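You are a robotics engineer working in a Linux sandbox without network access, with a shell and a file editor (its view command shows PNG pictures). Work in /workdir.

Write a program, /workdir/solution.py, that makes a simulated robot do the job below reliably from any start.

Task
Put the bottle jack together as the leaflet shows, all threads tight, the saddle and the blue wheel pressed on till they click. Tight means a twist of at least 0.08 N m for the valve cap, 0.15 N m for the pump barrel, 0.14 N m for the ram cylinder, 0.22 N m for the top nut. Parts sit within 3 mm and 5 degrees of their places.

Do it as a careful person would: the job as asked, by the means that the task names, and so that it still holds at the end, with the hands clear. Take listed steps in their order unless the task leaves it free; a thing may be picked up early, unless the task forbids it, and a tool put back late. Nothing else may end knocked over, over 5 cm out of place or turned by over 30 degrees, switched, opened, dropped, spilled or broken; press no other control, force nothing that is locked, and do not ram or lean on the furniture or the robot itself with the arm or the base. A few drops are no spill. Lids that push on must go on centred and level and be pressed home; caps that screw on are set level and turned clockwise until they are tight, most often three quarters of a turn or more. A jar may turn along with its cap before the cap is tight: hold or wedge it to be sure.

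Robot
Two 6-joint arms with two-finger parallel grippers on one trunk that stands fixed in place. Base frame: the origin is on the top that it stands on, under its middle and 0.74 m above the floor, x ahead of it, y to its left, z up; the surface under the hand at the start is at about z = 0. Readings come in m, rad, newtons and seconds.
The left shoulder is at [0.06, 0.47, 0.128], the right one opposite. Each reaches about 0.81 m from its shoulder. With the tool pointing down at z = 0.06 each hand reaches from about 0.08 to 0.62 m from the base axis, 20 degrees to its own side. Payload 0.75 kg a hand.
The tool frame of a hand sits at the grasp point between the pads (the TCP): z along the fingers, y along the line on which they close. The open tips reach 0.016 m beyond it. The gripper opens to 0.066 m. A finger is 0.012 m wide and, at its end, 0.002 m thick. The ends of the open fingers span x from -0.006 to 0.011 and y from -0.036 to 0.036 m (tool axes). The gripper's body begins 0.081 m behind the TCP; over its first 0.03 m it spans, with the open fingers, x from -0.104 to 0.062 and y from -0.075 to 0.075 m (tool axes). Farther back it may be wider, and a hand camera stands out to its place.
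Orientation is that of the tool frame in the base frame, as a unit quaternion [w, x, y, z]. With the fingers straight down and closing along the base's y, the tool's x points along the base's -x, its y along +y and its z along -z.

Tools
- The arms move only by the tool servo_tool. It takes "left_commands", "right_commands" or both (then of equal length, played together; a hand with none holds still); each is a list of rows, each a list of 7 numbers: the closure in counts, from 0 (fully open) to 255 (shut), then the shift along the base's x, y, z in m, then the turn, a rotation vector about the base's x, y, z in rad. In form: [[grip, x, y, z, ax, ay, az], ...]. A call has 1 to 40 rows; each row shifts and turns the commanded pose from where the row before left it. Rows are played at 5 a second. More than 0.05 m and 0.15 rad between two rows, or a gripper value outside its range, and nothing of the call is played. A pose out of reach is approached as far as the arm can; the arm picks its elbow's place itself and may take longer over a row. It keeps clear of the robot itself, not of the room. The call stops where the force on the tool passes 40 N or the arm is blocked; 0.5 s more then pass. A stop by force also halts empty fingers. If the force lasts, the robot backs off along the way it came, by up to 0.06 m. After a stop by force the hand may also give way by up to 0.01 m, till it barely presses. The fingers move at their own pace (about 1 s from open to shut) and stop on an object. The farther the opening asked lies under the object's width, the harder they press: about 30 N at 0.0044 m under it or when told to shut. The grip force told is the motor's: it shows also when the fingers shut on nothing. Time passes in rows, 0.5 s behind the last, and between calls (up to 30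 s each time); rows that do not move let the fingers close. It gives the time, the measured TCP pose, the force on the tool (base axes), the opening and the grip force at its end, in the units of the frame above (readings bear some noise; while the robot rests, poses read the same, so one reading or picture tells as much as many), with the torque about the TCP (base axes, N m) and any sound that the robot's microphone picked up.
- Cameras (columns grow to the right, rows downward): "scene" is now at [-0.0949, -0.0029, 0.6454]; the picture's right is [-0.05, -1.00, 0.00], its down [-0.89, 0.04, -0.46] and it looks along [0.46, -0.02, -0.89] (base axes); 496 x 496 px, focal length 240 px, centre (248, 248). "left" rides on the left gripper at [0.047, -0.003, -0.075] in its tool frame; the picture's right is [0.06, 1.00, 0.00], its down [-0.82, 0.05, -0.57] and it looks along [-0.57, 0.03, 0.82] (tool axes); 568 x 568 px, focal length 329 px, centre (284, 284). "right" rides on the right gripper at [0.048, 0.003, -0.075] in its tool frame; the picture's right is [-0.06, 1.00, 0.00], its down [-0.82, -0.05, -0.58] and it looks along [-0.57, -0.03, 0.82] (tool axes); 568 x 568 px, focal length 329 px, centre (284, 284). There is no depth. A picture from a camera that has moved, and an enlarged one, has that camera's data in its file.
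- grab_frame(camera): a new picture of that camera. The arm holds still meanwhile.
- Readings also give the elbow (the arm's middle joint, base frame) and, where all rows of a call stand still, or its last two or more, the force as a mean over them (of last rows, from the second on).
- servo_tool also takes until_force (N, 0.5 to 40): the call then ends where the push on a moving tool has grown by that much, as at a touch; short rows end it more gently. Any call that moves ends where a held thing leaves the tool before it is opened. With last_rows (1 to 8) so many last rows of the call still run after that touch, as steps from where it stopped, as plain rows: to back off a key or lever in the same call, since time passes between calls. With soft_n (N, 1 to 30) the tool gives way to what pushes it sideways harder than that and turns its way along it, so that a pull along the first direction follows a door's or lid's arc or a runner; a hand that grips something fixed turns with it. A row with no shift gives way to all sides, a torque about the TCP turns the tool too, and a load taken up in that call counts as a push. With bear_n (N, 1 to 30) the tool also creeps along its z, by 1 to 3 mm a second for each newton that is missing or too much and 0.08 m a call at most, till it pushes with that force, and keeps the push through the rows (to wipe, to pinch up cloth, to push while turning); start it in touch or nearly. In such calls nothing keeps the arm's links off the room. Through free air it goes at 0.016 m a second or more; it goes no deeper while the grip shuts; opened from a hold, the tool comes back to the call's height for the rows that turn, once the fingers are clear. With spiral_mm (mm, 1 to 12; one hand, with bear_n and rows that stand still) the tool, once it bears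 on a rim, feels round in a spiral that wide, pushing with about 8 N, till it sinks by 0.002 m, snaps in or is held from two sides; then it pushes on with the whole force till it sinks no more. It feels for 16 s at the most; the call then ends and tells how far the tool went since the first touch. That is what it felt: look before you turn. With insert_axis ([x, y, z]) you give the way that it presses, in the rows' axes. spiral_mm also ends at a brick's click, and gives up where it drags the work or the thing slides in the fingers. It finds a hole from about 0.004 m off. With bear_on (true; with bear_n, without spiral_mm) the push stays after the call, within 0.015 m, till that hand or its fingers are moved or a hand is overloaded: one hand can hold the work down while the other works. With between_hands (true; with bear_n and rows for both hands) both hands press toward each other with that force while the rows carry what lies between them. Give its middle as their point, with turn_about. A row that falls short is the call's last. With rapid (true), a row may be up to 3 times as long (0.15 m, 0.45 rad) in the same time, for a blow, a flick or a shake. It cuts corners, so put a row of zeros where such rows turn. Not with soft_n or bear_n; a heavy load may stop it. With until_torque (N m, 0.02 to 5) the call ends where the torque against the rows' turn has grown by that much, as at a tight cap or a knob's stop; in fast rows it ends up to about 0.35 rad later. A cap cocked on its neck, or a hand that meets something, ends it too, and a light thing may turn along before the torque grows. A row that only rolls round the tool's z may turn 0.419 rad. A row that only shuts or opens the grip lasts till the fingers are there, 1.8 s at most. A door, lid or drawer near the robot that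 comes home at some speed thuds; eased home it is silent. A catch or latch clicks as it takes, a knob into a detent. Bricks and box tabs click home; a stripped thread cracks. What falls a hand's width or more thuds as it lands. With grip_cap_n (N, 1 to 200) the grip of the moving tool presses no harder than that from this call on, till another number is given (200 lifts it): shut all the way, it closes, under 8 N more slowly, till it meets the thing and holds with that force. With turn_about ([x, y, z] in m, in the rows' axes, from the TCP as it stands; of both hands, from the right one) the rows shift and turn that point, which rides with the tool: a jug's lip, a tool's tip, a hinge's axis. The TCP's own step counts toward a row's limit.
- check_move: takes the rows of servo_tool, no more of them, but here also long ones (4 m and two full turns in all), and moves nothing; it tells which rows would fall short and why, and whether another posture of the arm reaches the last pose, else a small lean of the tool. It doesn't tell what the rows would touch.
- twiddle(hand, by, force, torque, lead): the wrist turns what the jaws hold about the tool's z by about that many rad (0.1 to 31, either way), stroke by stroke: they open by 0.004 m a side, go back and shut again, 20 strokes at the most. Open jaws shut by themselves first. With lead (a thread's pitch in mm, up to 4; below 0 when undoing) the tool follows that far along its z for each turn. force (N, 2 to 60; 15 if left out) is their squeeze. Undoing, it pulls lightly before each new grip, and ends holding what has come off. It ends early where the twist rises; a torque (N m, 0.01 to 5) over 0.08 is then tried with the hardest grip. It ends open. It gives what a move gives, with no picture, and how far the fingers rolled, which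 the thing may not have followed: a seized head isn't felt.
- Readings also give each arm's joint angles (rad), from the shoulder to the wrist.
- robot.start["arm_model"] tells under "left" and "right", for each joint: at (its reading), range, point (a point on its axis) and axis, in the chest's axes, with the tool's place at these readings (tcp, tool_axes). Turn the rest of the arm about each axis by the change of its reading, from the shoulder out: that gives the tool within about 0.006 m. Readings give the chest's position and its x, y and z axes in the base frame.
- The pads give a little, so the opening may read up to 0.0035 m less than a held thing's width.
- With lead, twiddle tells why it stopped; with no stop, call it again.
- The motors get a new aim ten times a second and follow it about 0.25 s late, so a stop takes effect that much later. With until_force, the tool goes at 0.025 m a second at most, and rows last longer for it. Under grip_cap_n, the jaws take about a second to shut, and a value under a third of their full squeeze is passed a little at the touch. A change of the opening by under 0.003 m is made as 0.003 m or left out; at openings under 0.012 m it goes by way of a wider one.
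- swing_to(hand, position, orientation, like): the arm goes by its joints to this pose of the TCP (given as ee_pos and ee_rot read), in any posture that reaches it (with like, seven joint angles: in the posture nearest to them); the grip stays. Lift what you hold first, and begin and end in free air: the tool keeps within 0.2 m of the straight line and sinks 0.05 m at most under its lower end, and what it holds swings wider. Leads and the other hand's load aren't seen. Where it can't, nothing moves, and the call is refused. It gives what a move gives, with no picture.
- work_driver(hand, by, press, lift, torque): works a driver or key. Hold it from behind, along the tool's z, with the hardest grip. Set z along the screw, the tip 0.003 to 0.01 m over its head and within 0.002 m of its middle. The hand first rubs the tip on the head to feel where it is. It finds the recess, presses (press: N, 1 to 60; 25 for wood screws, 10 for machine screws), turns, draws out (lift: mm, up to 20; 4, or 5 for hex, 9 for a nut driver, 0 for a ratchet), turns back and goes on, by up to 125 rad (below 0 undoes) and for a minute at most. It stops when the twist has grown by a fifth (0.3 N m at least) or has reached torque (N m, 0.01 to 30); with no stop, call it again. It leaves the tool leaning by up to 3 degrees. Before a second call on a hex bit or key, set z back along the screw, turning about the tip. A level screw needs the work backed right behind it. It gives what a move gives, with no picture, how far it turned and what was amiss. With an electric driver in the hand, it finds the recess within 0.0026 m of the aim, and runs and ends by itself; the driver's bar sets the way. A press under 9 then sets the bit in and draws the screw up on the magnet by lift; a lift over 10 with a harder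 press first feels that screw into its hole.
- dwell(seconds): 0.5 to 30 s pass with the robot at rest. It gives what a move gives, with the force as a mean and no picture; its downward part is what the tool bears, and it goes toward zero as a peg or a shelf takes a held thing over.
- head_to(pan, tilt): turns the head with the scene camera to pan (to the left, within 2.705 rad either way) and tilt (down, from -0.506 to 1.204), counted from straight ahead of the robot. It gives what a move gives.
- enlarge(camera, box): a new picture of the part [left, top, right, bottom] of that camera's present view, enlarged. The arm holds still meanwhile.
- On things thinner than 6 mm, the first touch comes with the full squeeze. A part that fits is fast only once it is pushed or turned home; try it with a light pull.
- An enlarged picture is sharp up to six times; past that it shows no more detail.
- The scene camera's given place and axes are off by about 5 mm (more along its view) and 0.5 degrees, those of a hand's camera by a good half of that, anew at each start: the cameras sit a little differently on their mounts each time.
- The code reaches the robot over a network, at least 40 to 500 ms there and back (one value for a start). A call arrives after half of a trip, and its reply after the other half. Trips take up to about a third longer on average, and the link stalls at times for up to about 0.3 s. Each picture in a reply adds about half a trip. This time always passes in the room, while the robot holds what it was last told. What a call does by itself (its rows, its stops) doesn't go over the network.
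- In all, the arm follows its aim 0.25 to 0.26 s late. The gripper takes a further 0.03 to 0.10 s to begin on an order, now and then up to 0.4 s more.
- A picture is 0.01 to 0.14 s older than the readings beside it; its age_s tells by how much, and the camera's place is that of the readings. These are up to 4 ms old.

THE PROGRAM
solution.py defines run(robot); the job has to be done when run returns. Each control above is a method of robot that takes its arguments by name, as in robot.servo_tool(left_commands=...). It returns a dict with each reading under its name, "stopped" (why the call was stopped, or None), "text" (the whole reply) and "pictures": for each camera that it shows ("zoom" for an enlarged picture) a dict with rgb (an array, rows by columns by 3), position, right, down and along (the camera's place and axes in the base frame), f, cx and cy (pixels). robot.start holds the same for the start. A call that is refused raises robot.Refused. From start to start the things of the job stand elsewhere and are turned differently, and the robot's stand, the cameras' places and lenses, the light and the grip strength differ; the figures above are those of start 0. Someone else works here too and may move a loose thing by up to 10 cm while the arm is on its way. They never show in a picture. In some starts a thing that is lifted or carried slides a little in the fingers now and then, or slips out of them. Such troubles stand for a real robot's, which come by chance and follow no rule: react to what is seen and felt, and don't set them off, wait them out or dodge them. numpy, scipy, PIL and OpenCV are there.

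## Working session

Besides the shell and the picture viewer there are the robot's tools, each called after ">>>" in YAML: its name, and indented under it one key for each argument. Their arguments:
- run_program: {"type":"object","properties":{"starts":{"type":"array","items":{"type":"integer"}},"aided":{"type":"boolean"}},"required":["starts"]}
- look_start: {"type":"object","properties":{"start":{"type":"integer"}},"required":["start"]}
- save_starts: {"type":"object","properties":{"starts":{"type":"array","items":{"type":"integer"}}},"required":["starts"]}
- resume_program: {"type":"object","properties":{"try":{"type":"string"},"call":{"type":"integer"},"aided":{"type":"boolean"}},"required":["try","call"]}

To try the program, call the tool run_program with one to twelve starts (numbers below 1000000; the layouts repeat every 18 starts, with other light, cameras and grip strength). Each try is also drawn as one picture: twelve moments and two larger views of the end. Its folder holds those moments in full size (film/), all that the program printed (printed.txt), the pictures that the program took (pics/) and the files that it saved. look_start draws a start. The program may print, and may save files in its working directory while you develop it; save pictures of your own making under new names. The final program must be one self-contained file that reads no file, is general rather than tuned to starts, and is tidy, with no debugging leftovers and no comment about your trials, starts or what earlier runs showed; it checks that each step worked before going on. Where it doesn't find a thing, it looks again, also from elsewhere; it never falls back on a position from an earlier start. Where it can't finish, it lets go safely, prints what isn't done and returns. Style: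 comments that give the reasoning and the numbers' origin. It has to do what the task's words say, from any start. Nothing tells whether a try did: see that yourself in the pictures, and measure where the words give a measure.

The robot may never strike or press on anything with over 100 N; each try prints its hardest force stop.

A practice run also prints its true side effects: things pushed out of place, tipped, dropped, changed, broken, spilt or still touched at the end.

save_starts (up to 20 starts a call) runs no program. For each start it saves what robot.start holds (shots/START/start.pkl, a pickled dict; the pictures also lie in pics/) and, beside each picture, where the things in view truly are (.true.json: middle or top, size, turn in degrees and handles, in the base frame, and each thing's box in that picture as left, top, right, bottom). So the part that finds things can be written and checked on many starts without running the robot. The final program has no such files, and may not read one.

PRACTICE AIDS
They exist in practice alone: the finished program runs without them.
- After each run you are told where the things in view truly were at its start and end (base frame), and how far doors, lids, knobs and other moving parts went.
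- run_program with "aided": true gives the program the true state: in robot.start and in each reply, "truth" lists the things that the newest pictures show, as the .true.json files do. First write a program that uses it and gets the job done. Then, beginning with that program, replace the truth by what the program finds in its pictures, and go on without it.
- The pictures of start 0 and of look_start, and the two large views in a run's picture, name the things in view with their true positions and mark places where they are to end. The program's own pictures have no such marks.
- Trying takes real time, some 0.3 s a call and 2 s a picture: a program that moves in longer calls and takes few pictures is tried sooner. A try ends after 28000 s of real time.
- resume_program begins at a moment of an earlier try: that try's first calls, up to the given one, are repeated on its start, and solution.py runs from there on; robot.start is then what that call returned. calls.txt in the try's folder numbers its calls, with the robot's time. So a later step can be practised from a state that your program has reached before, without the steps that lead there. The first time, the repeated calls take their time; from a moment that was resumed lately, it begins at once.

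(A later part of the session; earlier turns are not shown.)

```bash
cd /workdir/dev; cat m7*.py
```

```text
# ---------------------------------------------------------------- the bench and what is on it

class Thing:
    def __init__(self, kind, T):
        self.kind, self.T = kind, T
        self.fitted = []   # the solids of the parts that have been put on it
        self.either_way = kind in EITHER_WAY

    @property
    def solids(self):
        return SHAPE[self.kind] + self.fitted

    @property
    def body(self):
        return self.solids, self.T

    @property
    def centre(self):
        return carry(self.T, middle(SHAPE[self.kind]))

    def overlaps(self, other):
        points = carry(inv(other.T) @ self.T, np.vstack([skin_of(self.kind), middle(SHAPE[self.kind])]))
        return min(solid.gaps(points).min() for solid in SHAPE[other.kind]) < -1.5 * MM


@functools.lru_cache(None)
def skin_of(kind):
    return np.vstack([solid.skin(8 * MM) for solid in SHAPE[kind]])


def seen_by(pic, bodies):
    return [(solids, inv(pic.T) @ T) for solids, T in bodies]


def upright(T):
    """The pose on the table that is nearest to T."""
    return pose([*T[:2, 3], 0], Z * yaw_of(T))


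# Where a hand waits: outside the scene camera's view of the table.
PARKED = {side: joints_for(T, pose((0.25, T[1, 3], 0.28), DOWN)) for side, T in SHOULDER.items()}
# How far these are apt to be off, as the task gives it: the six joints, the camera's place and turn,
# and the shoulder's place and tilt.
ARM_DOUBT = np.array([2 * DEG] * 6 + [2.5 * MM] * 3 + [0.35 * DEG] * 3 + [2.5 * MM] * 3 + [0.45 * DEG] * 2)


def with_errors(arm, errors):
    """The joints' offsets, the camera's mount and the shoulder's pose for such a list of errors."""
    return errors[:6], nudged(arm.told_mount, errors[6:12]), nudged(SHOULDER[arm.side], [*errors[12:], 0])


def camera_at(arm, read, errors):
    offsets, mount, shoulder = with_errors(arm, errors)
    return tool_at(shoulder, read + offsets) @ mount


class Bench:
    """What is known of the table, and the ways to look at it and to move over it."""

    def __init__(self, robot):
        self.robot = robot
        self.arms = {side: Arm(robot, side) for side in SHOULDER}
        self.base = Thing("base", None)
        self.loose = []
        self.fixtures = []
        self.to_fit = list(STEPS)
        self.scene_error = np.zeros(3)   # by how much the scene camera misplaces things
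        self.last_seen = None            # where the part was that went missing last

    def other(self, arm):
        return next(other for other in self.arms.values() if other is not arm)

    def bodies(self, without=()):
        return [thing.body for thing in [self.base, *self.loose, *self.fixtures] if thing.T is not None and thing not in without]

    def robot_bodies(self):
        return [(STAND, np.eye(4))] + [body for arm in self.arms.values() for body in arm_bodies(arm)]

    def missing(self):
        """The kinds of the parts that are still to be fitted and are not known to be anywhere."""
        wanted = collections.Counter(seat.kind for seat in self.to_fit)
        wanted.subtract(thing.kind for thing in self.loose + [arm.load[0] for arm in self.arms.values() if arm.load])
        return list(wanted.elements())

    def room(self, arm, without=()):
        bodies = self.bodies(without) + arm_bodies(self.other(arm))
        # The head makes out the ram by its top alone, and can't before the leaflet or the wall.
        if "ram" in self.missing():
            bodies.append(([box(FINGER, -130, 300, -700, 700, 0, 140)], self.fixtures[0].T))
        return Room(arm, bodies)

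    def travel(self, arm, q, margin=0.025):
        """Bring an arm through free air to these joint angles; the less room there is, the slower."""
        load = carry(arm.load[1], skin_of(arm.load[0].kind)) if arm.load else None
        room = self.room(arm)
        for share, speed in ((1, 0.03), (0.5, 0.02), (0.25, 0.012)):
            way = room.way(arm.q, q, arm.width, load, margin * share)
            if way is not None:
                return arm.follow(way, speed)
        raise Trouble("there is no free way for the %s arm" % arm.side)

    def park(self, *arms):
        for arm in arms:
            if np.abs(arm.q - PARKED[arm.side]).max() > 0.15:
                self.travel(arm, PARKED[arm.side])

    def views_of(self, arm, aim, near, far):
        """Joint angles from which the hand looks down at a point from so far, with the line of sight."""
        chance = np.random.default_rng(1)
        for _ in range(400):
            rot = turn(np.r_[chance.normal(size=2) * 0.45, 0]) @ turn(Z * chance.uniform(-np.pi, np.pi)) @ DOWN
            # The point is to be a little above the picture's middle, where the fingers don't hide it.
            point = carry(arm.mount, unit([0, -0.3, 1]) * chance.uniform(near, far))
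            q, sight = arm.joints(pose(aim - rot @ point, rot)), rot @ unit(point - arm.mount[:3, 3])
            if leeway(q) > 0 and sight[2] < -0.6:
                yield q, sight

    def go_and_look(self, arm, aim, far, along=-Z):
        """A picture of a point by that hand, taken as nearly along a direction as can be, or None."""
        self.park(self.other(arm))
        room = self.room(arm)
        for q, _ in sorted(self.views_of(arm, aim, far, far + 0.04),
                           key=lambda view: np.linalg.norm(view[1] - along) + 0.08 * np.abs(view[0] - arm.q).sum()):
            if room.clearance(q, OPEN) > 0.025:
                self.travel(arm, q)
                return arm.look()
        return None

    def nearer_arm(self, point):
        return self.arms["left" if point[1] > 0 else "right"]

    # ------------------------------------------------------------ finding things

    def overview(self):
        """The table as the scene camera sees it: as a whole, and put together from enlarged parts."""
        shot = self.robot.grab_frame(camera="scene")["pictures"]["scene"]
        side, size = int(0.5 * shot["f"]), shot["rgb"].shape[1]
        tiles = []
        for row, columns in enumerate(([-1.5, -0.5, 0.5], [-2, -1, 0, 1])):
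            top = int(shot["cy"] - 0.46 * shot["f"]) + row * side
            for column in columns:
                left = int(np.clip(shot["cx"] + column * side, 0, size - side))
                tiles.append(self.robot.enlarge(camera="scene", box=[left, top, left + side, top + side])["pictures"]["zoom"])
        pics = Picture(shot), mosaic(tiles)
        for pic in pics:
            pic.T = shifted(pic.T, -self.scene_error)
        return pics

    def hidden(self, pic, thing):
        """The share of a thing that lies behind others, or outside the picture."""
        points = carry(inv(pic.T) @ thing.T, skin_of(thing.kind))
        far = cast(seen_by(pic, self.robot_bodies() + self.bodies(without=[thing])), unit(points))[0]
        pixels = pic.pixels(points)
        return np.mean((far < np.linalg.norm(points, axis=1)) | ~pic.inside(pixels) | ~pic.colours(pixels[None])[0].any(axis=1))

    def take_stock(self, pic, any_rest):
        """Add to the loose things those of the missing ones that the picture shows."""
        known = self.bodies()
        free = open_table(pic, self.robot_bodies() + known)
        found = [(score, Thing(kind, T)) for kind in sorted(set(self.missing()))
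                 for score, T in sightings(pic, SHAPE[kind], MAIN_HUE.get(kind, GREY), RESTS[kind][:None if any_rest else 1],
                                           free, seen_by(pic, known))]
        for score, thing in sorted(found, key=lambda sighting: -sighting[0]):
            if (score > 0.66 and thing.kind in self.missing() and self.hidden(pic, thing) < 0.6
                    and not any(thing.overlaps(t) or t.overlaps(thing) for t in self.loose)):
                self.loose.append(thing)
                thing.score = score  # DEV
        log("stock", self.missing(), pic=pic, things=[(t.kind, t.T, getattr(t, "score", 0)) for t in self.loose], base=self.base.T)

    def find_base(self, pic):
        free = open_table(pic, self.robot_bodies() + [self.fixtures[0].body])
        found = sightings(pic, self.base.solids, RED, RESTS["base"], free)
        log("base found", [round(score, 2) for score, _ in found[:3]])
        if not found or found[0][0] < 0.55:
            raise Trouble("the base is not to be seen")
        self.base.T = found[0][1]

    def survey(self):
        """Clear the view, find the leaflet, the base and the parts, and learn the arms' errors."""
        # The hands start over everything, and the straight way to the side leads up and off the leaflet.
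        for arm in self.arms.values():
            arm.line_to(tool_at(arm.shoulder, PARKED[arm.side]), speed=0.03)
        for pan, tilt in ((0, 1.05), (0.15, 1.0), (-0.15, 1.1)):
            self.robot.head_to(pan=pan, tilt=tilt)
            whole, close = self.overview()
            self.fixtures = [Thing("leaflet", find_leaflet(whole))]
            with contextlib.suppress(Trouble):
                self.find_base(close)
                break
        else:
            raise Trouble("the base is not to be seen")
        self.take_stock(close, any_rest=False)
        self.place_rack()
        seen = self.base.T
        self.calibrate()
        # The hands now know the base's place better than the head's camera does. More than
        # that camera can be off by means that the base has been moved meanwhile.
        if np.linalg.norm((seen - self.base.T)[:3, 3]) < 0.02:
            self.scene_error = (seen - self.base.T)[:3, 3]
        for thing in self.loose + self.fixtures:
            thing.T = shifted(thing.T, -self.scene_error)
        self.search(any_rest=False)

    def still_there(self, pic, thing):
        """Whether the picture shows a thing at its place, give or take the camera's error, or can't tell."""
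        others = seen_by(pic, self.robot_bodies() + self.bodies(without=[thing]))
        reach = 0.015 * pic.f / np.linalg.norm(thing.centre - pic.T[:3, 3])
        return self.hidden(pic, thing) > 0.4 or settle(pic, thing.solids, thing.T, reach, others)[0] > 0.6

    def refresh(self):
        """Look the table over again, for whatever has been moved or has fallen."""
        self.park(*self.arms.values())
        pic = self.overview()[1]
        base_stays = self.still_there(pic, self.base)
        gone = [thing for thing in self.loose if not self.still_there(pic, thing)]
        log("refresh", base_stays, [thing.kind for thing in gone])
        self.loose = [thing for thing in self.loose if thing not in gone]
        if not base_stays:
            self.find_base(pic)
        self.take_stock(pic, any_rest=True)
        self.search(any_rest=True)
        self.measure_base()

    def search(self, any_rest):
        """Look over the table with the hands for what is missing, nearest to where it was last."""
        spots = [np.array([x, y, 0]) for y in (0.37, 0.13, -0.13, -0.37) for x in (0.48, 0.3, 0.12)]
        if self.last_seen is not None:
            spots.sort(key=lambda spot: np.linalg.norm(spot - self.last_seen))
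        for spot in spots:
            pic = self.go_and_look(self.nearer_arm(spot), spot, 0.3) if self.missing() else None
            if pic is not None:
                self.take_stock(pic, any_rest)
        self.place_rack()

    def place_rack(self):
        """The rack has the table's colour, so its pose is taken from the three rings on it."""
        rings = [thing for thing in self.loose if thing.kind in ("seal", "washer") and thing.T[2, 3] > 0.01]
        for count in (3, 2) if len(self.fixtures) == 1 else ():
            trials = []
            for spots, some in itertools.product(itertools.permutations(RACK, count), itertools.combinations(rings, count)):
                if all(ring.kind == kind for ring, (kind, _) in zip(some, spots)):
                    model, seen = np.array([at for _, at in spots]) * MM, np.array([ring.centre for ring in some])
                    (x, y, _), (u, v, _) = (model - model.mean(axis=0)).T, (seen - seen.mean(axis=0)).T
                    T = pose(seen.mean(axis=0) * [1, 1, 0], Z * np.arctan2(x @ v - y @ u, x @ u + y @ v)) @ pose(-model.mean(axis=0))
                    trials.append((np.abs(carry(T, model) - seen)[:, :2].max(), T))
            miss, T = min(trials, key=lambda trial: trial[0], default=(np.inf, None))
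            if miss < 0.01:
                return self.fixtures.append(Thing("rack", T))

    # ------------------------------------------------------------ the base, and the arms' errors

    def base_in(self, pic, arm):
        """The base's pose in the camera's axes and how sure that is, when it may be centimetres
        and several degrees from where it is thought to be."""
        solids, best = self.base.solids, (0, None, None)
        others = seen_by(pic, self.bodies(without=[self.base])) + arm.in_view()
        for roll in (0, -5 * DEG, 5 * DEG):
            T = inv(pic.T) @ self.base.T
            sight = unit(carry(T, middle(solids)))
            T = pose(rot=sight * roll) @ T
            T = pose(rot=swing(sight, pic.rays(best_shift(pic, solids, T, 0.25 * pic.f, others)[1]))) @ T
            for reach in (20, 10, 5):
                T, share, info = fit(pic, solids, T, [0.015] * 3 + [0.1] * 3, others, reach)
            if share > best[0]:
                best = share, T, info
            if share > 0.6:
                break
        return best

    def measure_base(self):
        """Take the base's place anew from a look by the nearer hand."""
        arm = self.nearer_arm(self.base.centre)
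        pic = self.go_and_look(arm, self.base.centre, 0.25)
        share, seen, _ = self.base_in(pic, arm) if pic else (0, None, None)
        log("measure base", share, share and step_between(self.base.T, pic.T @ seen) * ([1e3] * 3 + [1 / DEG] * 3))
        if share > 0.4:
            self.base.T = upright(pic.T @ seen)

    def telling_views(self, arm, count):
        """Joint angles from which the base is seen so as to tell the most about the arm's errors."""
        room, offers = self.room(arm), []
        for far in (0.27, 0.34):
            for q, _ in self.views_of(arm, carry(self.base.T, [0, 0, 0.03]), far - 0.08, far) if len(offers) < 2 * count else ():
                if room.clearance(q, OPEN, enough=0.05) > 0.045:
                    camera = camera_at(arm, q, 0 * ARM_DOUBT)
                    J = np.array([step_between(camera, camera_at(arm, q, 1e-4 * e)) / 1e-4 for e in np.eye(len(ARM_DOUBT))])
                    J = np.c_[J.T, step_map(inv(self.base.T) @ camera)[:, [0, 1, 5]]]
                    offers.append((q, J.T @ np.diag(1 / np.square([0.5 * MM] * 3 + [0.003] * 3)) @ J))
        known, chosen = np.diag(1 / np.r_[ARM_DOUBT, [0.02] * 3] ** 2), []
        for _ in range(min(count, len(offers))):
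            q, info = offers.pop(int(np.argmax([np.linalg.slogdet(known + info)[1] for _, info in offers])))
            known, chosen = known + info, chosen + [q]
        return sorted(chosen, key=lambda q: q[5])

    def solve_arms(self, views):
        """The arms' errors and the base's poses that explain the views, and what is left unexplained. A view
        is (arm, angles as read, the base in the camera's axes, weights, number of the base's place)."""
        guess, size = self.base.T, 2 * len(ARM_DOUBT)
        doubt = np.r_[ARM_DOUBT, ARM_DOUBT, [0.1, 0.1, 1] * (views[-1][4] + 1)]

        def unpack(x):
            x = x * doubt
            return (dict(zip(self.arms.values(), x[:size].reshape(2, -1))),
                    [nudged(guess, [dx, dy, 0, 0, 0, yaw]) for dx, dy, yaw in x[size:].reshape(-1, 3)])

        def misses(x):
            errors, bases = unpack(x)
            return np.concatenate([weights @ step_between(seen, inv(camera_at(arm, read, errors[arm])) @ bases[place])
                                   for arm, read, seen, weights, place in views] + [x])

        result = least_squares(misses, np.zeros(len(doubt)), method="lm", ftol=1e-4)
        return *unpack(result.x), 2 * result.cost

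    def calibrate(self):
        """Look at the base from several sides with each hand, and work out the arms' errors from that."""
        views, cost, place = [], 0, 0
        for arm in self.arms.values():
            for q in self.telling_views(arm, 7):
                self.travel(arm, q, margin=0.045)
                pic = arm.look()
                share, seen, info = self.base_in(pic, arm)
                log("view", arm.side, share, q, pic=pic, seen=seen)
                if share < 0.5:
                    self.park(arm)
                    self.find_base(self.overview()[1])
                    continue
                # The joints' readings have steps of 1.5 mrad, which bounds what a view can tell.
                floor = step_map(inv(seen)) @ np.diag([0.3 * MM] * 3 + [0.0012] * 3)
                weights = np.linalg.cholesky(np.linalg.inv(np.linalg.inv(info) + floor @ floor.T)).T
                result = self.solve_arms(views + [(arm, arm.read, seen, weights, place)])
                if result[2] > cost + 80:   # far more than the six numbers of a view may add: the base was moved
                    place += 1
                    result = self.solve_arms(views + [(arm, arm.read, seen, weights, place)])
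                views.append((arm, arm.read, seen, weights, place))
                errors, bases, cost = result
                self.base.T = bases[-1]
                for each in self.arms.values():
                    each.offsets, each.mount, each.shoulder = with_errors(each, errors[each])
                log("  cost", cost, place, arm.offsets / DEG, errors[arm][6:] * 1e3, self.base.T[:2, 3] * 1e3, yaw_of(self.base.T) / DEG)
            self.park(arm)
            if sum(view[0] is arm for view in views) < 4:
                raise Trouble("the %s hand does not see the base well" % arm.side)
```

```bash
cd /workdir/dev; cat m8*.py
```

```text
# ---------------------------------------------------------------- where to take hold

PAD = np.array([2, 0, 10]) * MM   # the middle of the pads' flat ends, in the tool's axes

# For each kind: its width between the fingers and the places along its axis at which it may be taken,
# in mm, the best first. They leave the fingertips clear of what the part goes into.
HOLDS = {
    "valve": (10.6, [22.5, 13]), "cap": (28.1, [15]), "washer": (26.5, [1.5]), "barrel": (25, [32, 22]),
    "seal": (3, [4]), "cylinder": (30.7, [100, 62]), "ram": (22, [126, 80]), "tank": (49, [72, 50]),
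    "nut": (46.2, [14]), "wheel": (24, [11.5]), "saddle": (31, [10.5]), "spring": (22, [14.5, 10]),
    "plunger": (25, [40]), "lever": (15.8, [52]), "pin": (20, [46]), "handle": (22, [95]),
}
# The twist that the task asks for in N m, and the thread's pitch in mm.
SCREWED = {"cap": (0.08, 1.5), "barrel": (0.15, 1.5), "cylinder": (0.14, 2), "nut": (0.22, 2)}
# Weight in N and height of its middle in mm, of the parts heavy enough to swivel between the fingers.
HEAVY = {"cylinder": (3.3, 57), "ram": (4.1, 70), "lever": (2.0, 50), "handle": (1.6, 85)}
WALL = 24.6   # a seal squashes in a grip across it, so it is taken by its wall, this many mm from its middle
CLICKED = ("wheel", "saddle")
# Lines of sight over the part of a hand's picture that the fingers leave free.
SIGHTS = unit([(x, y, 1) for x in np.linspace(-0.75, 0.75, 9) for y in np.linspace(-0.75, -0.05, 5)])


def opening(width, leaving):
    """How far the fingers open to take or to leave a part. Inside a seal there is little room."""
    return min(OPEN, width + (0.018 if not leaving else 0.004 if width < 0.006 else 0.01))


def stroke(kind):
    """By how much the hand turns to and fro when it screws; beside the barrel the post is in the way."""
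    return 0.56 if kind == "barrel" else np.pi / 3


class Seat:
    """A part's place in the base's axes. It comes from the side that way points to, and starts to
    go in depth before it; from clear before it on, the hand is free to go any way. A light push
    leaves it short of its place by the length of a thread or a catch, or, for a thin ring, by what
    the fingertips stand out."""

    def __init__(self, kind, at, depth, clear=0, short=0, axis=Z, way=None, stand_off=0):
        self.kind, self.T = kind, pose(np.array(at) * MM, swing(Z, axis))
        self.entry = shifted(self.T, axis * stand_off * MM)
        self.depth, self.clear, self.short = depth * MM, max(depth, clear) * MM, short * MM
        self.way = axis if way is None else way


# The leaflet's steps 2 to 17.
STEPS = [
    *(Seat("valve", (*port, PLATE), 13.7) for port in PORTS),
    *(Seat("cap", (*port, 23.5), 8.2, 18, short=4.5) for port in PORTS),
    Seat("washer", (*STUD, PLATE), 12.8, short=5),
    Seat("barrel", (*STUD, 20.3), 10.5, short=4.5),
    Seat("seal", (*RING, PLATE), 14, short=14),
    Seat("cylinder", (*RING, PLATE), 11.2, short=6),
    Seat("ram", (*RING, PLATE), 115),
    Seat("tank", (*RING, 23), 30, 141),
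    Seat("seal", (*RING, 109), 34.5, 55.5, short=34.5),
    Seat("nut", (*RING, 114.5), 18.5, 50, short=8),
    Seat("wheel", (*WHEEL_STUD, 22.3), 10.4, short=3),
    Seat("saddle", (*RING, 154.5), 9.5, short=3),
    Seat("spring", (*STUD, 56), 5),
    Seat("plunger", (*STUD, 40.5), 20.5, 36),
    Seat("lever", (14, 0, PIVOT[2]), 17.5, axis=X, way=Z, stand_off=6),
    Seat("pin", (PIVOT[0], 19.5, PIVOT[2]), 34, axis=-Y),
    Seat("handle", (85, 0, PIVOT[2]), 36, axis=X),
]


def drawn_back(tool, by):
    return nudged(tool, [0, 0, -by, 0, 0, 0])


def hold_on(station, lean, aside, roll):
    """The tool's pose in a part's axes. With no lean it comes from the part's far end."""
    return pose((0, 0, station * MM), turn(Z * roll) @ DOWN @ turn(Y * lean)) @ pose(Y * aside * MM - PAD)


def rolls(kind, seated):
    """The turns about its axis at which a part can be held. Only square to the post can the hand work the barrel."""
    return np.arange(0, FULL, HALF if kind == "lever" or kind == "barrel" and seated else FULL / 6 if kind == "nut" else 15 * DEG)


def ways_to_hold(kind):
    return [(station, lean * DEG, aside) for station in HOLDS[kind][1] for lean in range(-165, 181, 15)
            for aside in ((WALL, -WALL) if kind == "seal" else (0,))]


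class Site:
    """A pose at which a part lies, or is to be set, and how well each arm can hold it there."""

    def __init__(self, rooms, kind, T, seat=None, base=None):
        self.rooms, self.kind, self.T, self.seat, self.base = rooms, kind, T, seat, base
        self.width = HOLDS[kind][0] * MM
        self.known = {}

    def stations(self, tool):
        """The poses that the tool passes, from the hold on outward."""
        if self.seat is not None:
            out = self.base.T[:3, :3] @ self.seat.way
            last = 0 if self.kind in SCREWED or self.kind in CLICKED else self.seat.short
            way = [shifted(tool, out * d) for d in (last, self.seat.depth, self.seat.clear + 0.02)]
            return way + [drawn_back(way[0], 0.045)]
        return [tool, drawn_back(tool, 0.03), drawn_back(tool, 0.07), shifted(tool, Z * 0.04)]

    def strain(self, arm, tool):
        """How awkward that pose of the tool is for the arm, and its joint angles on the way out."""
        tilt = np.arccos(np.clip(-tool[2, 2], -1, 1))
        if abs(tool[2, 1]) > 0.1 or tilt > 70 * DEG or (self.seat and self.kind in SCREWED and tilt > 5 * DEG):
            return np.inf, None
        way = np.array([arm.joints(T) for T in self.stations(tool)])
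        spare = min(map(leeway, way))
        if self.seat and self.kind in SCREWED:
            spare = min(spare, HIGHEST[5] - abs(way[0][5]) - stroke(self.kind))
        # A load makes the arm hang, so that its aim is straighter than the elbow is.
        weight, bend = HEAVY.get(self.kind, (0, 0))[0], way[:, 2].min() - CRANK
        if spare < 0 or bend < 0.4 + 0.05 * weight or np.abs(way - way[0]).max() > 1.5:
            return np.inf, None
        stretch = (1 + 3 * weight) * max(0, 0.95 - bend) ** 2
        return tilt ** 2 + stretch + 0.03 * abs(way[0][5]) + 3 * max(0, 0.15 - spare), way

    def squeeze(self, arm, way):
        """How little room the hand has on that way. The fingertips may come closer to things than the rest."""
        room, least = self.rooms[arm], 0.012
        width = opening(self.width, self.seat)
        for q in way:
            least = room.clearance(q, width, enough=least, tips=False)
            if least < 1.5 * MM:
                return np.inf
        tips = min(room.clearance(way[0], w, enough=0.006) for w in (width, self.width))
        if tips < (-1.5 * MM if self.seat else 0):
            return np.inf
        return 0.5 * (1 - least / 0.012) ** 2 + 0.2 * (1 - tips / 0.006) ** 2

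    def blindness(self, arm, tool):
        """How badly the hand's camera sees the base when the part is about to go in."""
        if self.seat is None:
            return 0
        camera = self.stations(tool)[1] @ arm.mount
        far = cast([(self.base.solids, inv(camera) @ self.base.T)], SIGHTS)[0]
        near = np.mean(far < 0.07)
        return 2 * near + max(0, 0.5 - 1.5 * (np.mean(far < np.inf) - near))

    def best(self, arm, hold):
        """The least cost of a hold over the rolls about the part's axis, and the tool's pose for it."""
        if (arm, hold) not in self.known:
            best = np.inf, None
            weight, height = HEAVY.get(self.kind, (0, 0))
            # The pads bear a twist of some 0.06 N m.
            if weight * abs(hold[0] - height) * MM * np.hypot(*self.T[:2, 2]) < 0.06:
                tools = [self.T @ hold_on(*hold, roll) for roll in rolls(self.kind, self.seat)]
                for (cost, way), tool in sorted(((self.strain(arm, T), T) for T in tools), key=lambda offer: offer[0][0]):
                    if cost >= best[0] - 0.01:
                        break
                    cost += self.blindness(arm, tool)
                    if cost < best[0]:
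                        best = min(best, (cost + self.squeeze(arm, way), tool), key=lambda offer: offer[0])
            self.known[arm, hold] = best
        return self.known[arm, hold]


class Move:
    """The easiest way to take a part from one site to another, if there is one under the bound."""

    def __init__(self, start, goal, bound=np.inf):
        self.goal, self.cost = goal, np.inf
        for hold in sorted(ways_to_hold(start.kind), key=lambda hold: abs(hold[1])):
            for arm in start.rooms:
                cost = 0.2 * HOLDS[start.kind][1].index(hold[0])
                for site in sorted((start, goal), key=lambda site: not site.known):
                    if cost < min(bound, self.cost):
                        cost += site.best(arm, hold)[0]
                if cost < min(bound, self.cost):
                    self.cost, self.arm, self.start = cost, arm, start
                    self.take, self.leave = start.best(arm, hold)[1], goal.best(arm, hold)[1]


def free_spots(room, near, count):
    """Places on the table with room around them, the best first and not too close to each other."""
    grid = [np.array([x, y, 0.02]) for x in np.arange(0.1, 0.55, 0.025) for y in np.arange(-0.4, 0.41, 0.025)]
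    gaps = [room.gap(np.array([p, p + Z * 0.06]), enough=0.1, table=False) for p in grid]
    merits = [gap - 0.1 * min(np.linalg.norm(p - n) for n in near) - 0.1 * abs(p[1]) for p, gap in zip(grid, gaps)]
    spots = []
    for k in np.argsort(merits)[::-1]:
        if gaps[k] > 0.035 and len(spots) < count and all(np.linalg.norm(grid[k] * [1, 1, 0] - p) > 0.07 for p in spots):
            spots.append(grid[k] * [1, 1, 0])
    return spots


def first_move(bench, thing, seat):
    """The first move of the easiest route to the seat. A part that lies the wrong way, or out of the
    right arm's reach, is set down on the table on the way, once or twice."""
    kind = thing.kind
    rooms = {arm: Room(arm, bench.bodies(without=[thing])) for arm in bench.arms.values()}
    room = next(iter(rooms.values()))
    flips = [np.eye(4)] + ([overturned(EITHER_WAY[kind])] if kind in EITHER_WAY and abs(thing.T[2, 2]) < 0.5 else [])
    starts = [Site(rooms, kind, thing.T @ flip) for flip in flips]
    goal = Site(rooms, kind, bench.base.T @ seat.entry, seat, bench.base)
    cheapest = functools.partial(min, key=lambda move: move.cost)
    best = cheapest(Move(start, goal) for start in starts)
    least, stop = best.cost, 1.5   # a stop on the way costs as much as a tool that leans by 70 degrees
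    if least < stop + 0.5:
        return best
    skin = np.vstack([s.skin(10 * MM) for s in SHAPE[kind]])
    rests = [(rest, period) for rest, period in RESTS[kind] if rest[2, 2] > -0.5 and carry(rest, skin)[:, 2].min() < 5 * MM]
    stages = [Site(rooms, kind, T) for spot in free_spots(room, [thing.centre, bench.base.centre], 8) for rest, period in rests
              for T in (pose(spot, Z * yaw) @ rest for yaw in (np.arange(0, FULL, 45 * DEG) if abs(rest[2, 2]) < 0.5 else [0]))
              if room.gap(carry(T, skin), table=False) > 0.02]
    reached, leading = [], []
    for stage in sorted(stages, key=lambda stage: -stage.T[2, 2]):
        if least < np.inf and stage.T[2, 2] < 0.5 < goal.T[2, 2]:
            break
        first = cheapest(Move(start, stage, least - stop) for start in starts)
        last = Move(stage, goal, least - stop)
        reached, leading = reached + [first], leading + [last]
        if first.cost + stop + last.cost < least:
            best, least = first, first.cost + stop + last.cost
    if least == np.inf:
        for first, last in sorted(itertools.product(reached, leading), key=lambda pair: pair[0].cost + pair[1].cost):
            if first.cost + last.cost < np.inf and Move(first.goal, last.start).cost < np.inf:
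                return first
        raise Trouble("no way to bring the %s to its place" % kind)
    return best
```

```bash
cd /workdir/dev; cat m9*.py; cat devhead.py mk.sh build.sh show.sh x_steps.py x_drag.py
```

```text
# ---------------------------------------------------------------- the job

SPRINGINESS = 0.87 * MM   # how far the aim lies beyond a touch for each newton
TIPS = np.array([3, 0, 16.6]) * MM   # the middle between the fingertips, in the tool's axes


class Job(Bench):

    # ------------------------------------------------------------ looking with the hand

    def refind(self, arm, thing, reach=0.025):
        """Correct a loose thing's pose from a picture by the hand."""
        pic, solids = arm.look(), SHAPE[thing.kind]
        others = seen_by(pic, self.bodies(without=[thing])) + arm.in_view()
        far = np.linalg.norm(thing.centre - pic.T[:3, 3])
        T = match(pic, solids, thing.T, reach * pic.f / far, others)[1]
        for reach in (12, 5):
            T, score = settle(pic, solids, T, others, reach)
        log("refind", thing.kind, score, (T - thing.T)[:3, 3] * 1e3, turn_of(T @ inv(thing.T))[2] / DEG, pic=pic, kind=thing.kind, T=T, width=arm.width, mount=arm.mount)
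        if score < 0.6:
            raise Trouble("the %s is not where it was" % thing.kind)
        thing.T = T

    def check_load(self, arm, pic):
        """Correct the load's pose in the fingers. It is taken to have slid only where that fits the picture clearly better."""
        thing, held = arm.load
        prior, pads, fingers = inv(arm.mount) @ held, inv(held) @ pose(PAD), arm.in_view(load=False)
        trials = []
        for doubt, reaches in (([0.7 * MM, 0.4 * MM, 0.7 * MM, 0.3 * DEG, 0.5 * DEG, 0.3 * DEG], (6, 4)),
                               ([3 * MM, 0.7 * MM, 3 * MM, 1 * DEG, 6 * DEG, 1 * DEG], (20, 10, 4))):
            T = prior
            for reach in reaches:
                T, share, _ = fit(pic, SHAPE[thing.kind], T, doubt, fingers, reach, prior, pads)
            trials.append((share, arm.mount @ T))
        share, seen = trials[1] if trials[1][0] > trials[0][0] + 0.08 else trials[0]
        log("load", thing.kind, arm.width * 1e3, *[(round(s, 2), step_between(pose(PAD), T @ pads) * ([1e3] * 3 + [1 / DEG] * 3)) for s, T in trials], pic=pic, kind=thing.kind, held=held, seen=seen, mount=arm.mount, width=arm.width)
        arm.load = thing, seen
        return share

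    def check_base(self, arm, pic):
        """Correct the base's place. Gives its pose as seen from here, which takes in what the arm's own is still off by."""
        others = seen_by(pic, self.bodies(without=[self.base])) + arm.in_view()
        T = prior = inv(pic.T) @ self.base.T
        for reach in (12, 5):
            T, share, _ = fit(pic, self.base.solids, T, [4 * MM, 4 * MM, 1.5 * MM, 0.3 * DEG, 0.3 * DEG, 2 * DEG], others, reach, prior)
        seen = pic.T @ T
        log("base", share, step_between(self.base.T, seen) * ([1e3] * 3 + [1 / DEG] * 3), pic=pic, Tc=T, mount=arm.mount, width=arm.width, n=len(self.base.fitted))
        if share < 0.4:
            return self.base.T
        self.base.T = pose([*seen[:2, 3], 0], Z * yaw_of(seen))
        return seen

    def check_seated(self, arm, seat):
        """Look whether the part is in its place."""
        pic = arm.look()
        base = inv(pic.T) @ self.check_base(arm, pic)
        others = [(self.base.solids, base)] + arm.in_view()
        T = prior = base @ seat.T
        for reach in (10, 4):
            T, share, _ = fit(pic, SHAPE[seat.kind], T, [0.5 * MM, 0.5 * MM, 3 * MM, 1 * DEG, 1 * DEG, 20 * DEG], others, reach, prior)
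        log("seated", seat.kind, share, step_between(prior, T) * ([1e3] * 3 + [1 / DEG] * 3), truth_of(self, seat.kind), pic=pic, Tc=T, base=base, kind=seat.kind, mount=arm.mount, width=arm.width)

    # ------------------------------------------------------------ taking and leaving

    def pick(self, thing, arm, tool):
        width = HOLDS[thing.kind][0] * MM
        hold = inv(thing.T) @ tool
        self.park(self.other(arm))
        arm.open_to(opening(width, False))
        self.travel(arm, self.lookout(arm, thing, tool))
        self.refind(arm, thing)
        tool = thing.T @ hold
        if np.linalg.norm(turn_of(inv(tool) @ arm.T)) > 10 * DEG:
            self.travel(arm, arm.joints(drawn_back(tool, 0.07)))
        arm.line_to(drawn_back(tool, 0.025))
        arm.settle_at(drawn_back(tool, 0.025), 2.5 * MM)
        arm.settle_at(tool, 0.8 * MM)
        log("at hold", step_between(tool, arm.T) * 1e3)
        arm.grip(0)
        log("gripped", arm.width * 1e3, step_between(tool, arm.T) * 1e3)
        if abs(arm.width - width) > min(3.5 * MM, 0.7 * width):
            raise Trouble("the fingers did not close on the %s" % thing.kind)
        held = inv(arm.T) @ thing.T
        # The fingers have brought it into the middle between them.
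        arm.load = thing, shifted(held, -Y * carry(held, carry(hold, PAD))[1])
        self.loose.remove(thing)
        # The first millimetres go slowly and straight, off the washer's peg and clear of the neighbours.
        start = arm.T
        for height in (0.006, 0.013):
            arm.step_to(shifted(start, Z * height))
        # Under a load the arm trails its aim by centimetres.
        arm.settle_at(shifted(start, Z * 0.04), 6 * MM)

    def lookout(self, arm, thing, tool):
        """Joint angles from which to look at a thing before it is taken: on the way in, unless the
        view would be too flat from there to tell where it lies."""
        before, room = drawn_back(tool, 0.07), self.room(arm)
        if unit(thing.centre - (before @ arm.mount)[:3, 3])[2] > -0.7:
            for lean in (0, 0.3, -0.3, 0.6, -0.6):
                rot = turn(tool[:3, 1] * lean) @ swing(tool[:3, 2], -Z) @ tool[:3, :3]
                q = arm.joints(pose(thing.centre - rot @ carry(arm.mount, [0, -0.04, 0.19]), rot))
                if leeway(q) > 0 and room.clearance(q, OPEN) > 0.015:
                    return q
        return arm.joints(before)

    def aim(self, arm, S, tool):
        """The tool's pose that puts its load at S, turned about the load's axis so as to be like tool."""
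        thing, held = arm.load
        spin = yaw_of(inv(S) @ tool @ held)
        if thing.kind == "lever":
            spin = np.round(spin / HALF) * HALF
        return S @ pose(rot=Z * spin) @ inv(held)

    def bear(self, arm, way, force, seconds=1.0, **options):
        return arm.play([STILL] * round(seconds * 5), bear_n=force, insert_axis=[float(v) for v in way], **options)

    def ease(self, arm, way=-Z):
        """Take the push off, so that the hand doesn't lurch when it opens."""
        push = -arm.force @ way
        if push > 2:
            arm.play([np.r_[-way * push * SPRINGINESS, 0, 0, 0]])

    def let_go(self, arm, way=-Z, back=0.045):
        self.ease(arm, way)
        if arm.load:
            arm.grip(opening(arm.width, True))
        arm.load = None
        log("let go", arm.T[:3, 3] * 1e3, arm.force)
        arm.line_to(drawn_back(arm.T, back))

    def put(self, arm, S, tool):
        """Set the load down on the table."""
        thing, _ = arm.load
        self.travel(arm, arm.joints(shifted(self.aim(arm, S, tool), Z * 0.04)))
        self.check_load(arm, arm.look())
        tool = self.aim(arm, S, tool)
        arm.line_to(shifted(tool, Z * 0.012), speed=0.012)
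        arm.settle_at(shifted(tool, Z * 0.003), 1.5 * MM)
        r = self.bear(arm, -Z, 2, 1.4)
        log("put", state(arm, tool, Z, r))
        thing.T = shifted(S, ((arm.T @ arm.load[1])[:3, 3] - S[:3, 3]) * [1, 1, 0])
        self.let_go(arm)
        self.loose.append(thing)

    def fetch(self, seat):
        """Take a part for that seat, by way of the table if need be. Gives the arm, and its tool's pose at the seat."""
        thing = min((t for t in self.loose if t.kind == seat.kind), key=lambda t: np.linalg.norm(t.centre - self.base.centre))
        while True:
            move = first_move(self, thing, seat)
            log("plan", seat.kind, move.cost, move.arm.side, "tilts", [round(np.arccos(np.clip(-T[2, 2], -1, 1)) / DEG) for T in (move.take, move.leave)], "to", move.goal.T[:3, 3] * 1e3, "cam", (inv(self.base.T) @ move.leave)[:2, 0], "hold", carry(inv(move.start.T) @ move.take, PAD) * 1e3)
            thing.T = move.start.T
            self.pick(thing, move.arm, move.take)
            if move.goal.seat:
                return move.arm, move.leave
            self.put(move.arm, move.goal.T, move.leave)

    # ------------------------------------------------------------ fitting

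    def bring(self, arm, seat, tool):
        """Bring the load to just before its seat. Gives the tool's pose with it seated."""
        out = self.base.T[:3, :3] @ seat.way
        self.travel(arm, arm.joints(shifted(self.aim(arm, self.base.T @ seat.entry, tool), out * (seat.clear + 0.024))))
        for back in (seat.clear + 0.012, seat.depth + 0.002):
            pic = arm.look()
            self.check_load(arm, pic)
            tool = self.aim(arm, self.check_base(arm, pic) @ seat.entry, tool)
            self.slide(arm, tool, out, back)
        for _ in range(4):
            left, aside = self.miss(arm, tool, out)
            if aside > 0.5 * MM:
                arm.step_to(shifted(tool, out * max(left - 0.5 * MM, seat.depth + 0.7 * MM)))
                log("trim", state(arm, tool, out))
        return tool

    @staticmethod
    def miss(arm, tool, out):
        """How far the load's leading end is from where it is with the tool at that pose: along the way in, and across it."""
        end = arm.load[1][:3, 3]
        off = carry(arm.T, end) - carry(tool, end)
        return off @ out, np.linalg.norm(np.cross(off, out))

    def slide(self, arm, tool, out, back):
        """Go in till the tool is that far back from a pose. Steps that all go the same way leave the joints' friction
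        as it is, so each takes out what the last one strayed by. It ends where the hand doesn't follow."""
        left, stuck = self.miss(arm, tool, out)[0], 0
        while left > back + MM and stuck < 2:
            was = left
            arm.step_to(shifted(tool, out * max(back, left - np.clip(0.4 * (left - back), 0.003, 0.014))))
            left = self.miss(arm, tool, out)[0]
            stuck = stuck + 1 if left > was - 0.7 * MM else 0
            log("slide", state(arm, tool, out))

    def push_in(self, arm, seat, tool):
        """Push the load in lightly. Where it catches on a rim, feel round for the way in. Gives how far it is short of its seat."""
        out = self.base.T[:3, :3] @ seat.way

        def left():
            return self.miss(arm, tool, out)[0]

        self.slide(arm, tool, out, seat.depth - 0.003)
        for spiral in (0, 3):
            if spiral:
                r = self.bear(arm, -out, 8, spiral_mm=spiral)
                log("spiral", state(arm, tool, out, r))
            was = np.inf
            while left() < was - 0.5 * MM:
                was = left()
                # A push strays sideways, so a long bore is followed in steps once the part is in it.
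                if seat.short + 0.02 < was < seat.depth - 0.008:
                    self.slide(arm, tool, out, seat.short + 0.01)
                r = self.bear(arm, -out, 4, 1 + np.clip(left() - seat.short, 0, 0.016) / 0.016)
                log("bear", state(arm, tool, out, r))
            if left() < seat.short + 2.5 * MM:
                return left()
        raise Trouble("the %s does not go in" % seat.kind)

    def free_roll(self, arm, tool, width):
        """How far the open hand can roll back and forth from that pose, within its range and without touching."""
        room, q, roll = self.room(arm), arm.joints(tool), np.eye(6)[5]

        def free(angle):
            return leeway(q + roll * angle) > 0 and room.clearance(q + roll * angle, width, enough=0.005, tips=False) > 2 * MM

        return [max([0, *itertools.takewhile(free, sign * np.arange(0.04, HALF, 0.04))], key=abs) for sign in (-1, 1)]

    def screw(self, arm, seat, tool):
        """Turn the load till it is tight, in single strokes as long as there is room for."""
        kind, width = seat.kind, min(OPEN, arm.width + (0.018 if seat.kind == "nut" else 0.012))
        torque, pitch = SCREWED[kind]
        # The hand goes back to the part's axis each time, as it wanders while it works.
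        centred = shifted(tool, (carry(self.base.T, seat.T[:3, 3]) - carry(tool, [0.5 * MM, 0, 0])) * [1, 1, 0])
        low, high = self.free_roll(arm, centred, width)
        low, high = min(low, -stroke(kind) / 2), max(high, stroke(kind) / 2)
        low = max(low, min(-HALF / 2, high - HALF) - 0.6 * (kind == "nut"))
        flats = FULL / 6 if kind == "nut" else 0.01   # the fingers must come back onto the nut's flats
        log("strokes", low, high)
        self.ease(arm)
        arm.grip(width)
        arm.load, turned, stops = None, 0, 0
        while turned < 1.6 * FULL * seat.short / (pitch * MM):
            back = low + (turned - low) % flats
            by = max(1, min(high - back, HALF + 0.001) // flats) * flats
            start = nudged(centred, [0, 0, min(0, turned / FULL * pitch * MM - seat.short), 0, 0, back])
            arm.open_to(width)
            if by > 1:
                arm.follow([np.r_[arm.q[:5], arm.joints(start)[5]]], speed=0.08, rapid=True)
            arm.settle_at(start, 1.5 * MM, tries=4)
            reply = arm.note(self.robot.twiddle(hand=arm.side, by=float(by), force=20, torque=1.5 * torque, lead=pitch))
            if by > 1 or int(turned / by) % 8 == 0 or "stopped" in reply["text"]: log("twiddle", turned, state2(arm, centred, Z, reply))
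            rolled = reply["fingers rolled"]
            turned += rolled
            # One stop might be a rub; two in a row are the end of the thread.
            stops = stops + 1 if "rose to the torque" in reply["text"] else 0
            if stops == 2:
                arm.open_to(width)
                return
        raise Trouble("the %s does not get tight" % kind)

    def click(self, arm, seat, tool):
        """Press the load on till it clicks, which takes up to 25 N."""
        for force in (12, 19, 26):
            if not arm.clicked:
                reply = self.bear(arm, -Z, force, 2.4)
                log("press", force, state(arm, tool, Z, reply))
        if not arm.clicked:
            raise Trouble("the %s does not click" % seat.kind)

    def press_seal(self, arm, seat):
        """The seal lies on its spigot. Close the fingers round it to centre it, and press it down with both tips."""
        site = Site({arm: self.room(arm)}, "seal", self.base.T @ seat.T, Seat("seal", seat.T[:3, 3] / MM, 20), self.base)
        site.width = 0.056
        cost, tool = site.best(arm, (10, 0, 0))
        log("press seal", cost, (inv(self.base.T) @ tool)[:2, 0])
        arm.open_to(OPEN)
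        self.travel(arm, arm.joints(drawn_back(tool, 0.045)))
        self.check_seated(arm, seat)
        S = self.base.T @ seat.T
        tool = shifted(tool, S[:3, 3] - carry(tool, TIPS))
        arm.settle_at(shifted(tool, Z * 0.002), 0.8 * MM)
        arm.grip(0.053)
        arm.grip(0.062)
        arm.step_to(shifted(tool, Z * 0.022))
        arm.grip(0.047)
        arm.settle_at(shifted(tool, Z * 0.019), 0.6 * MM)
        self.check_seated(arm, seat)
        for force in (10, 14):
            self.bear(arm, -Z, force, 3)
            log("pressed", (arm.T - tool)[:3, 3] * 1e3, arm.force)
            if (arm.T - tool)[2, 3] < 7 * MM:
                return self.let_go(arm)
        raise Trouble("the seal does not go down")

    def push_home(self, arm, seat, tool):
        """Slide the lever along the fork's floor up to its back wall, which brings the holes in line."""
        out = self.base.T[:3, 0]
        home = shifted(tool, -out * np.linalg.norm(seat.entry - seat.T) + Z * self.miss(arm, tool, Z)[0])
        self.ease(arm)
        self.slide(arm, home, out, 0)
        for _ in range(2):
            r = self.bear(arm, -out, 3)
            log("home", state(arm, home, out, r), truth_of(self, "lever"))
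        self.ease(arm, -out)

    def fit_part(self, seat):
        arm, tool = self.fetch(seat)
        tool = self.bring(arm, seat, tool)
        arm.clicked = False
        if seat.kind == "seal":
            arm.step_to(shifted(tool, Z * seat.short))
        else:
            self.push_in(arm, seat, tool)
        if seat.kind in SCREWED:
            self.screw(arm, seat, tool)
        if seat.kind in CLICKED:
            self.click(arm, seat, tool)
        if seat.kind == "lever":
            self.push_home(arm, seat, tool)
        self.let_go(arm, -self.base.T[:3, :3] @ seat.way)
        if seat.kind == "seal":
            self.press_seal(arm, seat)
        self.check_seated(arm, seat)
        self.base.fitted += [solid.placed(seat.T) for solid in SHAPE[seat.kind]]

# ---- dev only
import pickle, time, copy
LOG = []
np.set_printoptions(precision=2, suppress=True, linewidth=200)
def log(*a, **k):
    s = ' '.join(('%.3f' % x) if isinstance(x, (float, np.floating)) else str(x) for x in a)
    with open('log.txt', 'a') as f:
        f.write('[%d] ' % Spy.calls + s + '\n')
    if k:
        k = {n: (packed(v) if isinstance(v, Picture) else v) for n, v in k.items()}
        with open('log.pkl', 'ab') as f:
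            pickle.dump(dict(text=s, call=Spy.calls, **k), f)
def packed(p):
    return dict(rgb=p.raw, f=p.f, centre=p.centre, T=p.T, read=getattr(p, 'read', None))
class Spy:
    calls = 0
    truth = []
    def __init__(self, robot):
        self._r = robot; self.start = robot.start; self.Refused = robot.Refused
    def __getattr__(self, name):
        f = getattr(self._r, name)
        def g(**k):
            Spy.calls += 1
            r = f(**k)
            if r.get('truth'): Spy.truth = r['truth']
            with open('calls.pkl', 'ab') as o: pickle.dump((Spy.calls, name, k, {n: v for n, v in r.items() if n not in ('pictures', 'truth', 'text')}), o)
            with open('replies.txt', 'a') as o:
                o.write('[%d] %s %s\n' % (Spy.calls, name, {n: (len(v) if 'commands' in n else v) for n, v in k.items()}))
                if name not in ('grab_frame', 'enlarge'):
                    side = k.get('hand') or ('left' if 'left_commands' in k else 'right')
                    o.write('    ' + ' | '.join(l for l in r['text'].split('\n') if not l.startswith(('chest', 'head', 'left_' if side == 'right' else 'right_', side + '_j', side + '_el', side + '_ee_rot', side + ' joints'))) + '\n')
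            return r
        return g
def save(job, name):
    st = dict(calls=Spy.calls, bench={k: v for k, v in job.__dict__.items() if k not in ('robot', 'arms')},
              arms={s: {k: v for k, v in a.__dict__.items() if k != 'robot'} for s, a in job.arms.items()})
    class P(pickle.Pickler):
        def persistent_id(self, o):
            if isinstance(o, type) and o.__name__ in ('Thing', 'Lathe', 'Block', 'Seat'): return ('cls', o.__name__)
            if isinstance(o, Arm): return ('arm', o.side)
    with open('state_%s.pkl' % name, 'wb') as f: P(f).dump(st)
    log('saved', name)
def restore(cls, robot, fn):
    job = cls.__new__(cls); job.robot = robot
    job.arms = {s: Arm.__new__(Arm) for s in SHOULDER}
    class U(pickle.Unpickler):
        def persistent_load(self, p): return globals()[p[1]] if p[0] == 'cls' else job.arms[p[1]]
    st = U(open(fn, 'rb')).load()
    job.__dict__.update(st['bench']); Spy.calls = st['calls']
    for s, a in job.arms.items(): a.__dict__.update(st['arms'][s]); a.robot = robot
    return job

def truth_of(job, name):
    t = job.robot.grab_frame(camera='scene').get('truth', [])
    B = [x for x in t if x['name'] == 'jack base']
    if not B: return None
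    B = pose([*B[0]['centre'][:2], 0], Z * B[0]['yaw'] * DEG)
    return [((carry(inv(B), x['centre']) * 1e3).round().tolist(), x['tilt'], x['yaw']) for x in t if name in x['name']]
def state(arm, tool, out, r=None):
    tip = arm.load[1][:3, 3]; d = carry(arm.T, tip) - carry(tool, tip)
    return 'left %.1f side %s tilt %s F %s w %.1f %s' % (d @ out * 1e3, (d - out * (d @ out)) * 1e3, turn_of(inv(tool) @ arm.T) / DEG, arm.force, arm.width * 1e3,
        '' if r is None else ' | '.join(l for l in r['text'].split('\n') if not l.startswith(('chest', 'head', 'left', 'right', 'clock'))))
def state2(arm, tool, out, r):
    d = arm.T[:3, 3] - tool[:3, 3]
    return 'left %.1f side %s rot %.0f F %s w %.1f %s' % (d @ out * 1e3, (d - out * (d @ out))[:2] * 1e3, turn_of(inv(tool) @ arm.T)[2] / DEG, arm.force, arm.width * 1e3,
        ' | '.join(l for l in r['text'].split('\n') if not l.startswith(('chest', 'head', 'left', 'right', 'clock'))))
#!/bin/bash
# usage: mk.sh statefile|fresh first last  -> dev solution doing STEPS[first:last]
cd /workdir/dev
if [ "$1" = fresh ]; then init="b = Job(robot); b.survey(); save(b, 'cal')"; else init="b = restore(Job, robot, '/workdir/runs/$1')"; fi
cat > x_steps.py <<F


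def run(robot):
    robot = Spy(robot)
    $init
    $4
    try:
        for n in range($2, $3):
            b.fit_part(STEPS[n])
            save(b, str(n))
    except Trouble as t:
        log('TROUBLE', t); print(t); save(b, 'trouble')
F
./build.sh x_steps.py
#!/bin/bash
# usage: build.sh exp.py  -> dev solution with logging
cd /workdir/dev; cat m[0-9]*.py devhead.py x_common.py $1 > ../solution.py; python3 -m py_compile ../solution.py && rm -rf ../__pycache__ && echo built
#!/bin/bash
# usage: show.sh run [grep -v pattern]
sed -e 's/np.float64//g; s/array//g; s/  */ /g; s/\[ /[/g; s/ \]/]/g; s/fingers rolled/rolled/' /workdir/runs/$1*/log.txt | cut -c1-${W:-200} | grep -v -E "${2:-base 0|at hold|before|let go}"


def run(robot):
    robot = Spy(robot)
    b = restore(Job, robot, '/workdir/runs/037_start3/state_15.pkl')
    
    try:
        for n in range(16, 19):
            b.fit_part(STEPS[n])
            save(b, str(n))
    except Trouble as t:
        log('TROUBLE', t); print(t); save(b, 'trouble')

def run(robot):
    robot = Spy(robot)
    b = restore(Bench, robot, '/workdir/runs/011_start3/state_cal.pkl')
    arm = b.arms['left']; arm.note(robot.start); arm.strain = np.zeros(6)
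    def base():
        for t in arm.robot.grab_frame(camera='scene')['truth']:
            if t['name'] == 'jack base': return t['centre'], t['yaw'], t['tilt']
    B = b.base.T
    T = B @ pose((0.022, 0, 0.050), turn(Z * np.pi) @ DOWN)
    T = nudged(T, [-0.003, 0, 0, 0, 0, 0])
    b.travel(arm, joints_for('left', shifted(T, Z * 0.09)))
    arm.grip(0.05)
    arm.settle_at(shifted(T, Z * 0.08), 1.5 * MM); arm.follow(along('left', arm.T, shifted(T, Z * 0.01))); arm.settle_at(T)
    arm.grip(0); log('width', arm.width * 1e3, arm.q)
    arm.strain = np.zeros(6)
    arm.play([[0, 0, 0.008, 0, 0, 0]]); log('up', arm.force)
    A = arm.T
    for name, d, yaw in (('radial', [-0.02, 0.04, 0], 0), ('tangent', [-0.04, -0.02, 0], 0), ('out', [0.04, -0.02, 0], 0), ('turn', [0.02, 0.03, 0], 0.3)):
        G = pose(A[:3, 3] + d, turn(Z * yaw) @ A[:3, :3]); n = np.linalg.norm(d)
        for k in range(16):
            done = (arm.T - A)[:3, 3] @ unit(d) / n
            if done > 0.95: break
            W = between(A, G, min(1, max(done, 0) + 0.01 / n))
            r = arm.step_to(W)
            log(name, done, (arm.T - A)[:3, 3] * 1e3, turn_of(arm.T[:3, :3] @ A[:3, :3].T) / DEG, arm.force, r['left_moment'], arm.strain * 1e3, arm.width * 1e3, r['stopped'] and r['stopped'][:60])
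        log('base', base()); A = pose([*arm.T[:2, 3], A[2, 3]], G[:3, :3])
    arm.relax(); log('relaxed', (arm.T - A)[:3, 3] * 1e3, arm.force)
    arm.play([[0, 0, -0.008, 0, 0, 0]]); log('down', arm.force)
    arm.grip(0.05); log('open', (arm.T - A)[:3, 3] * 1e3, base())
    arm.follow(along('left', arm.T, shifted(arm.T, Z * 0.09)))
```

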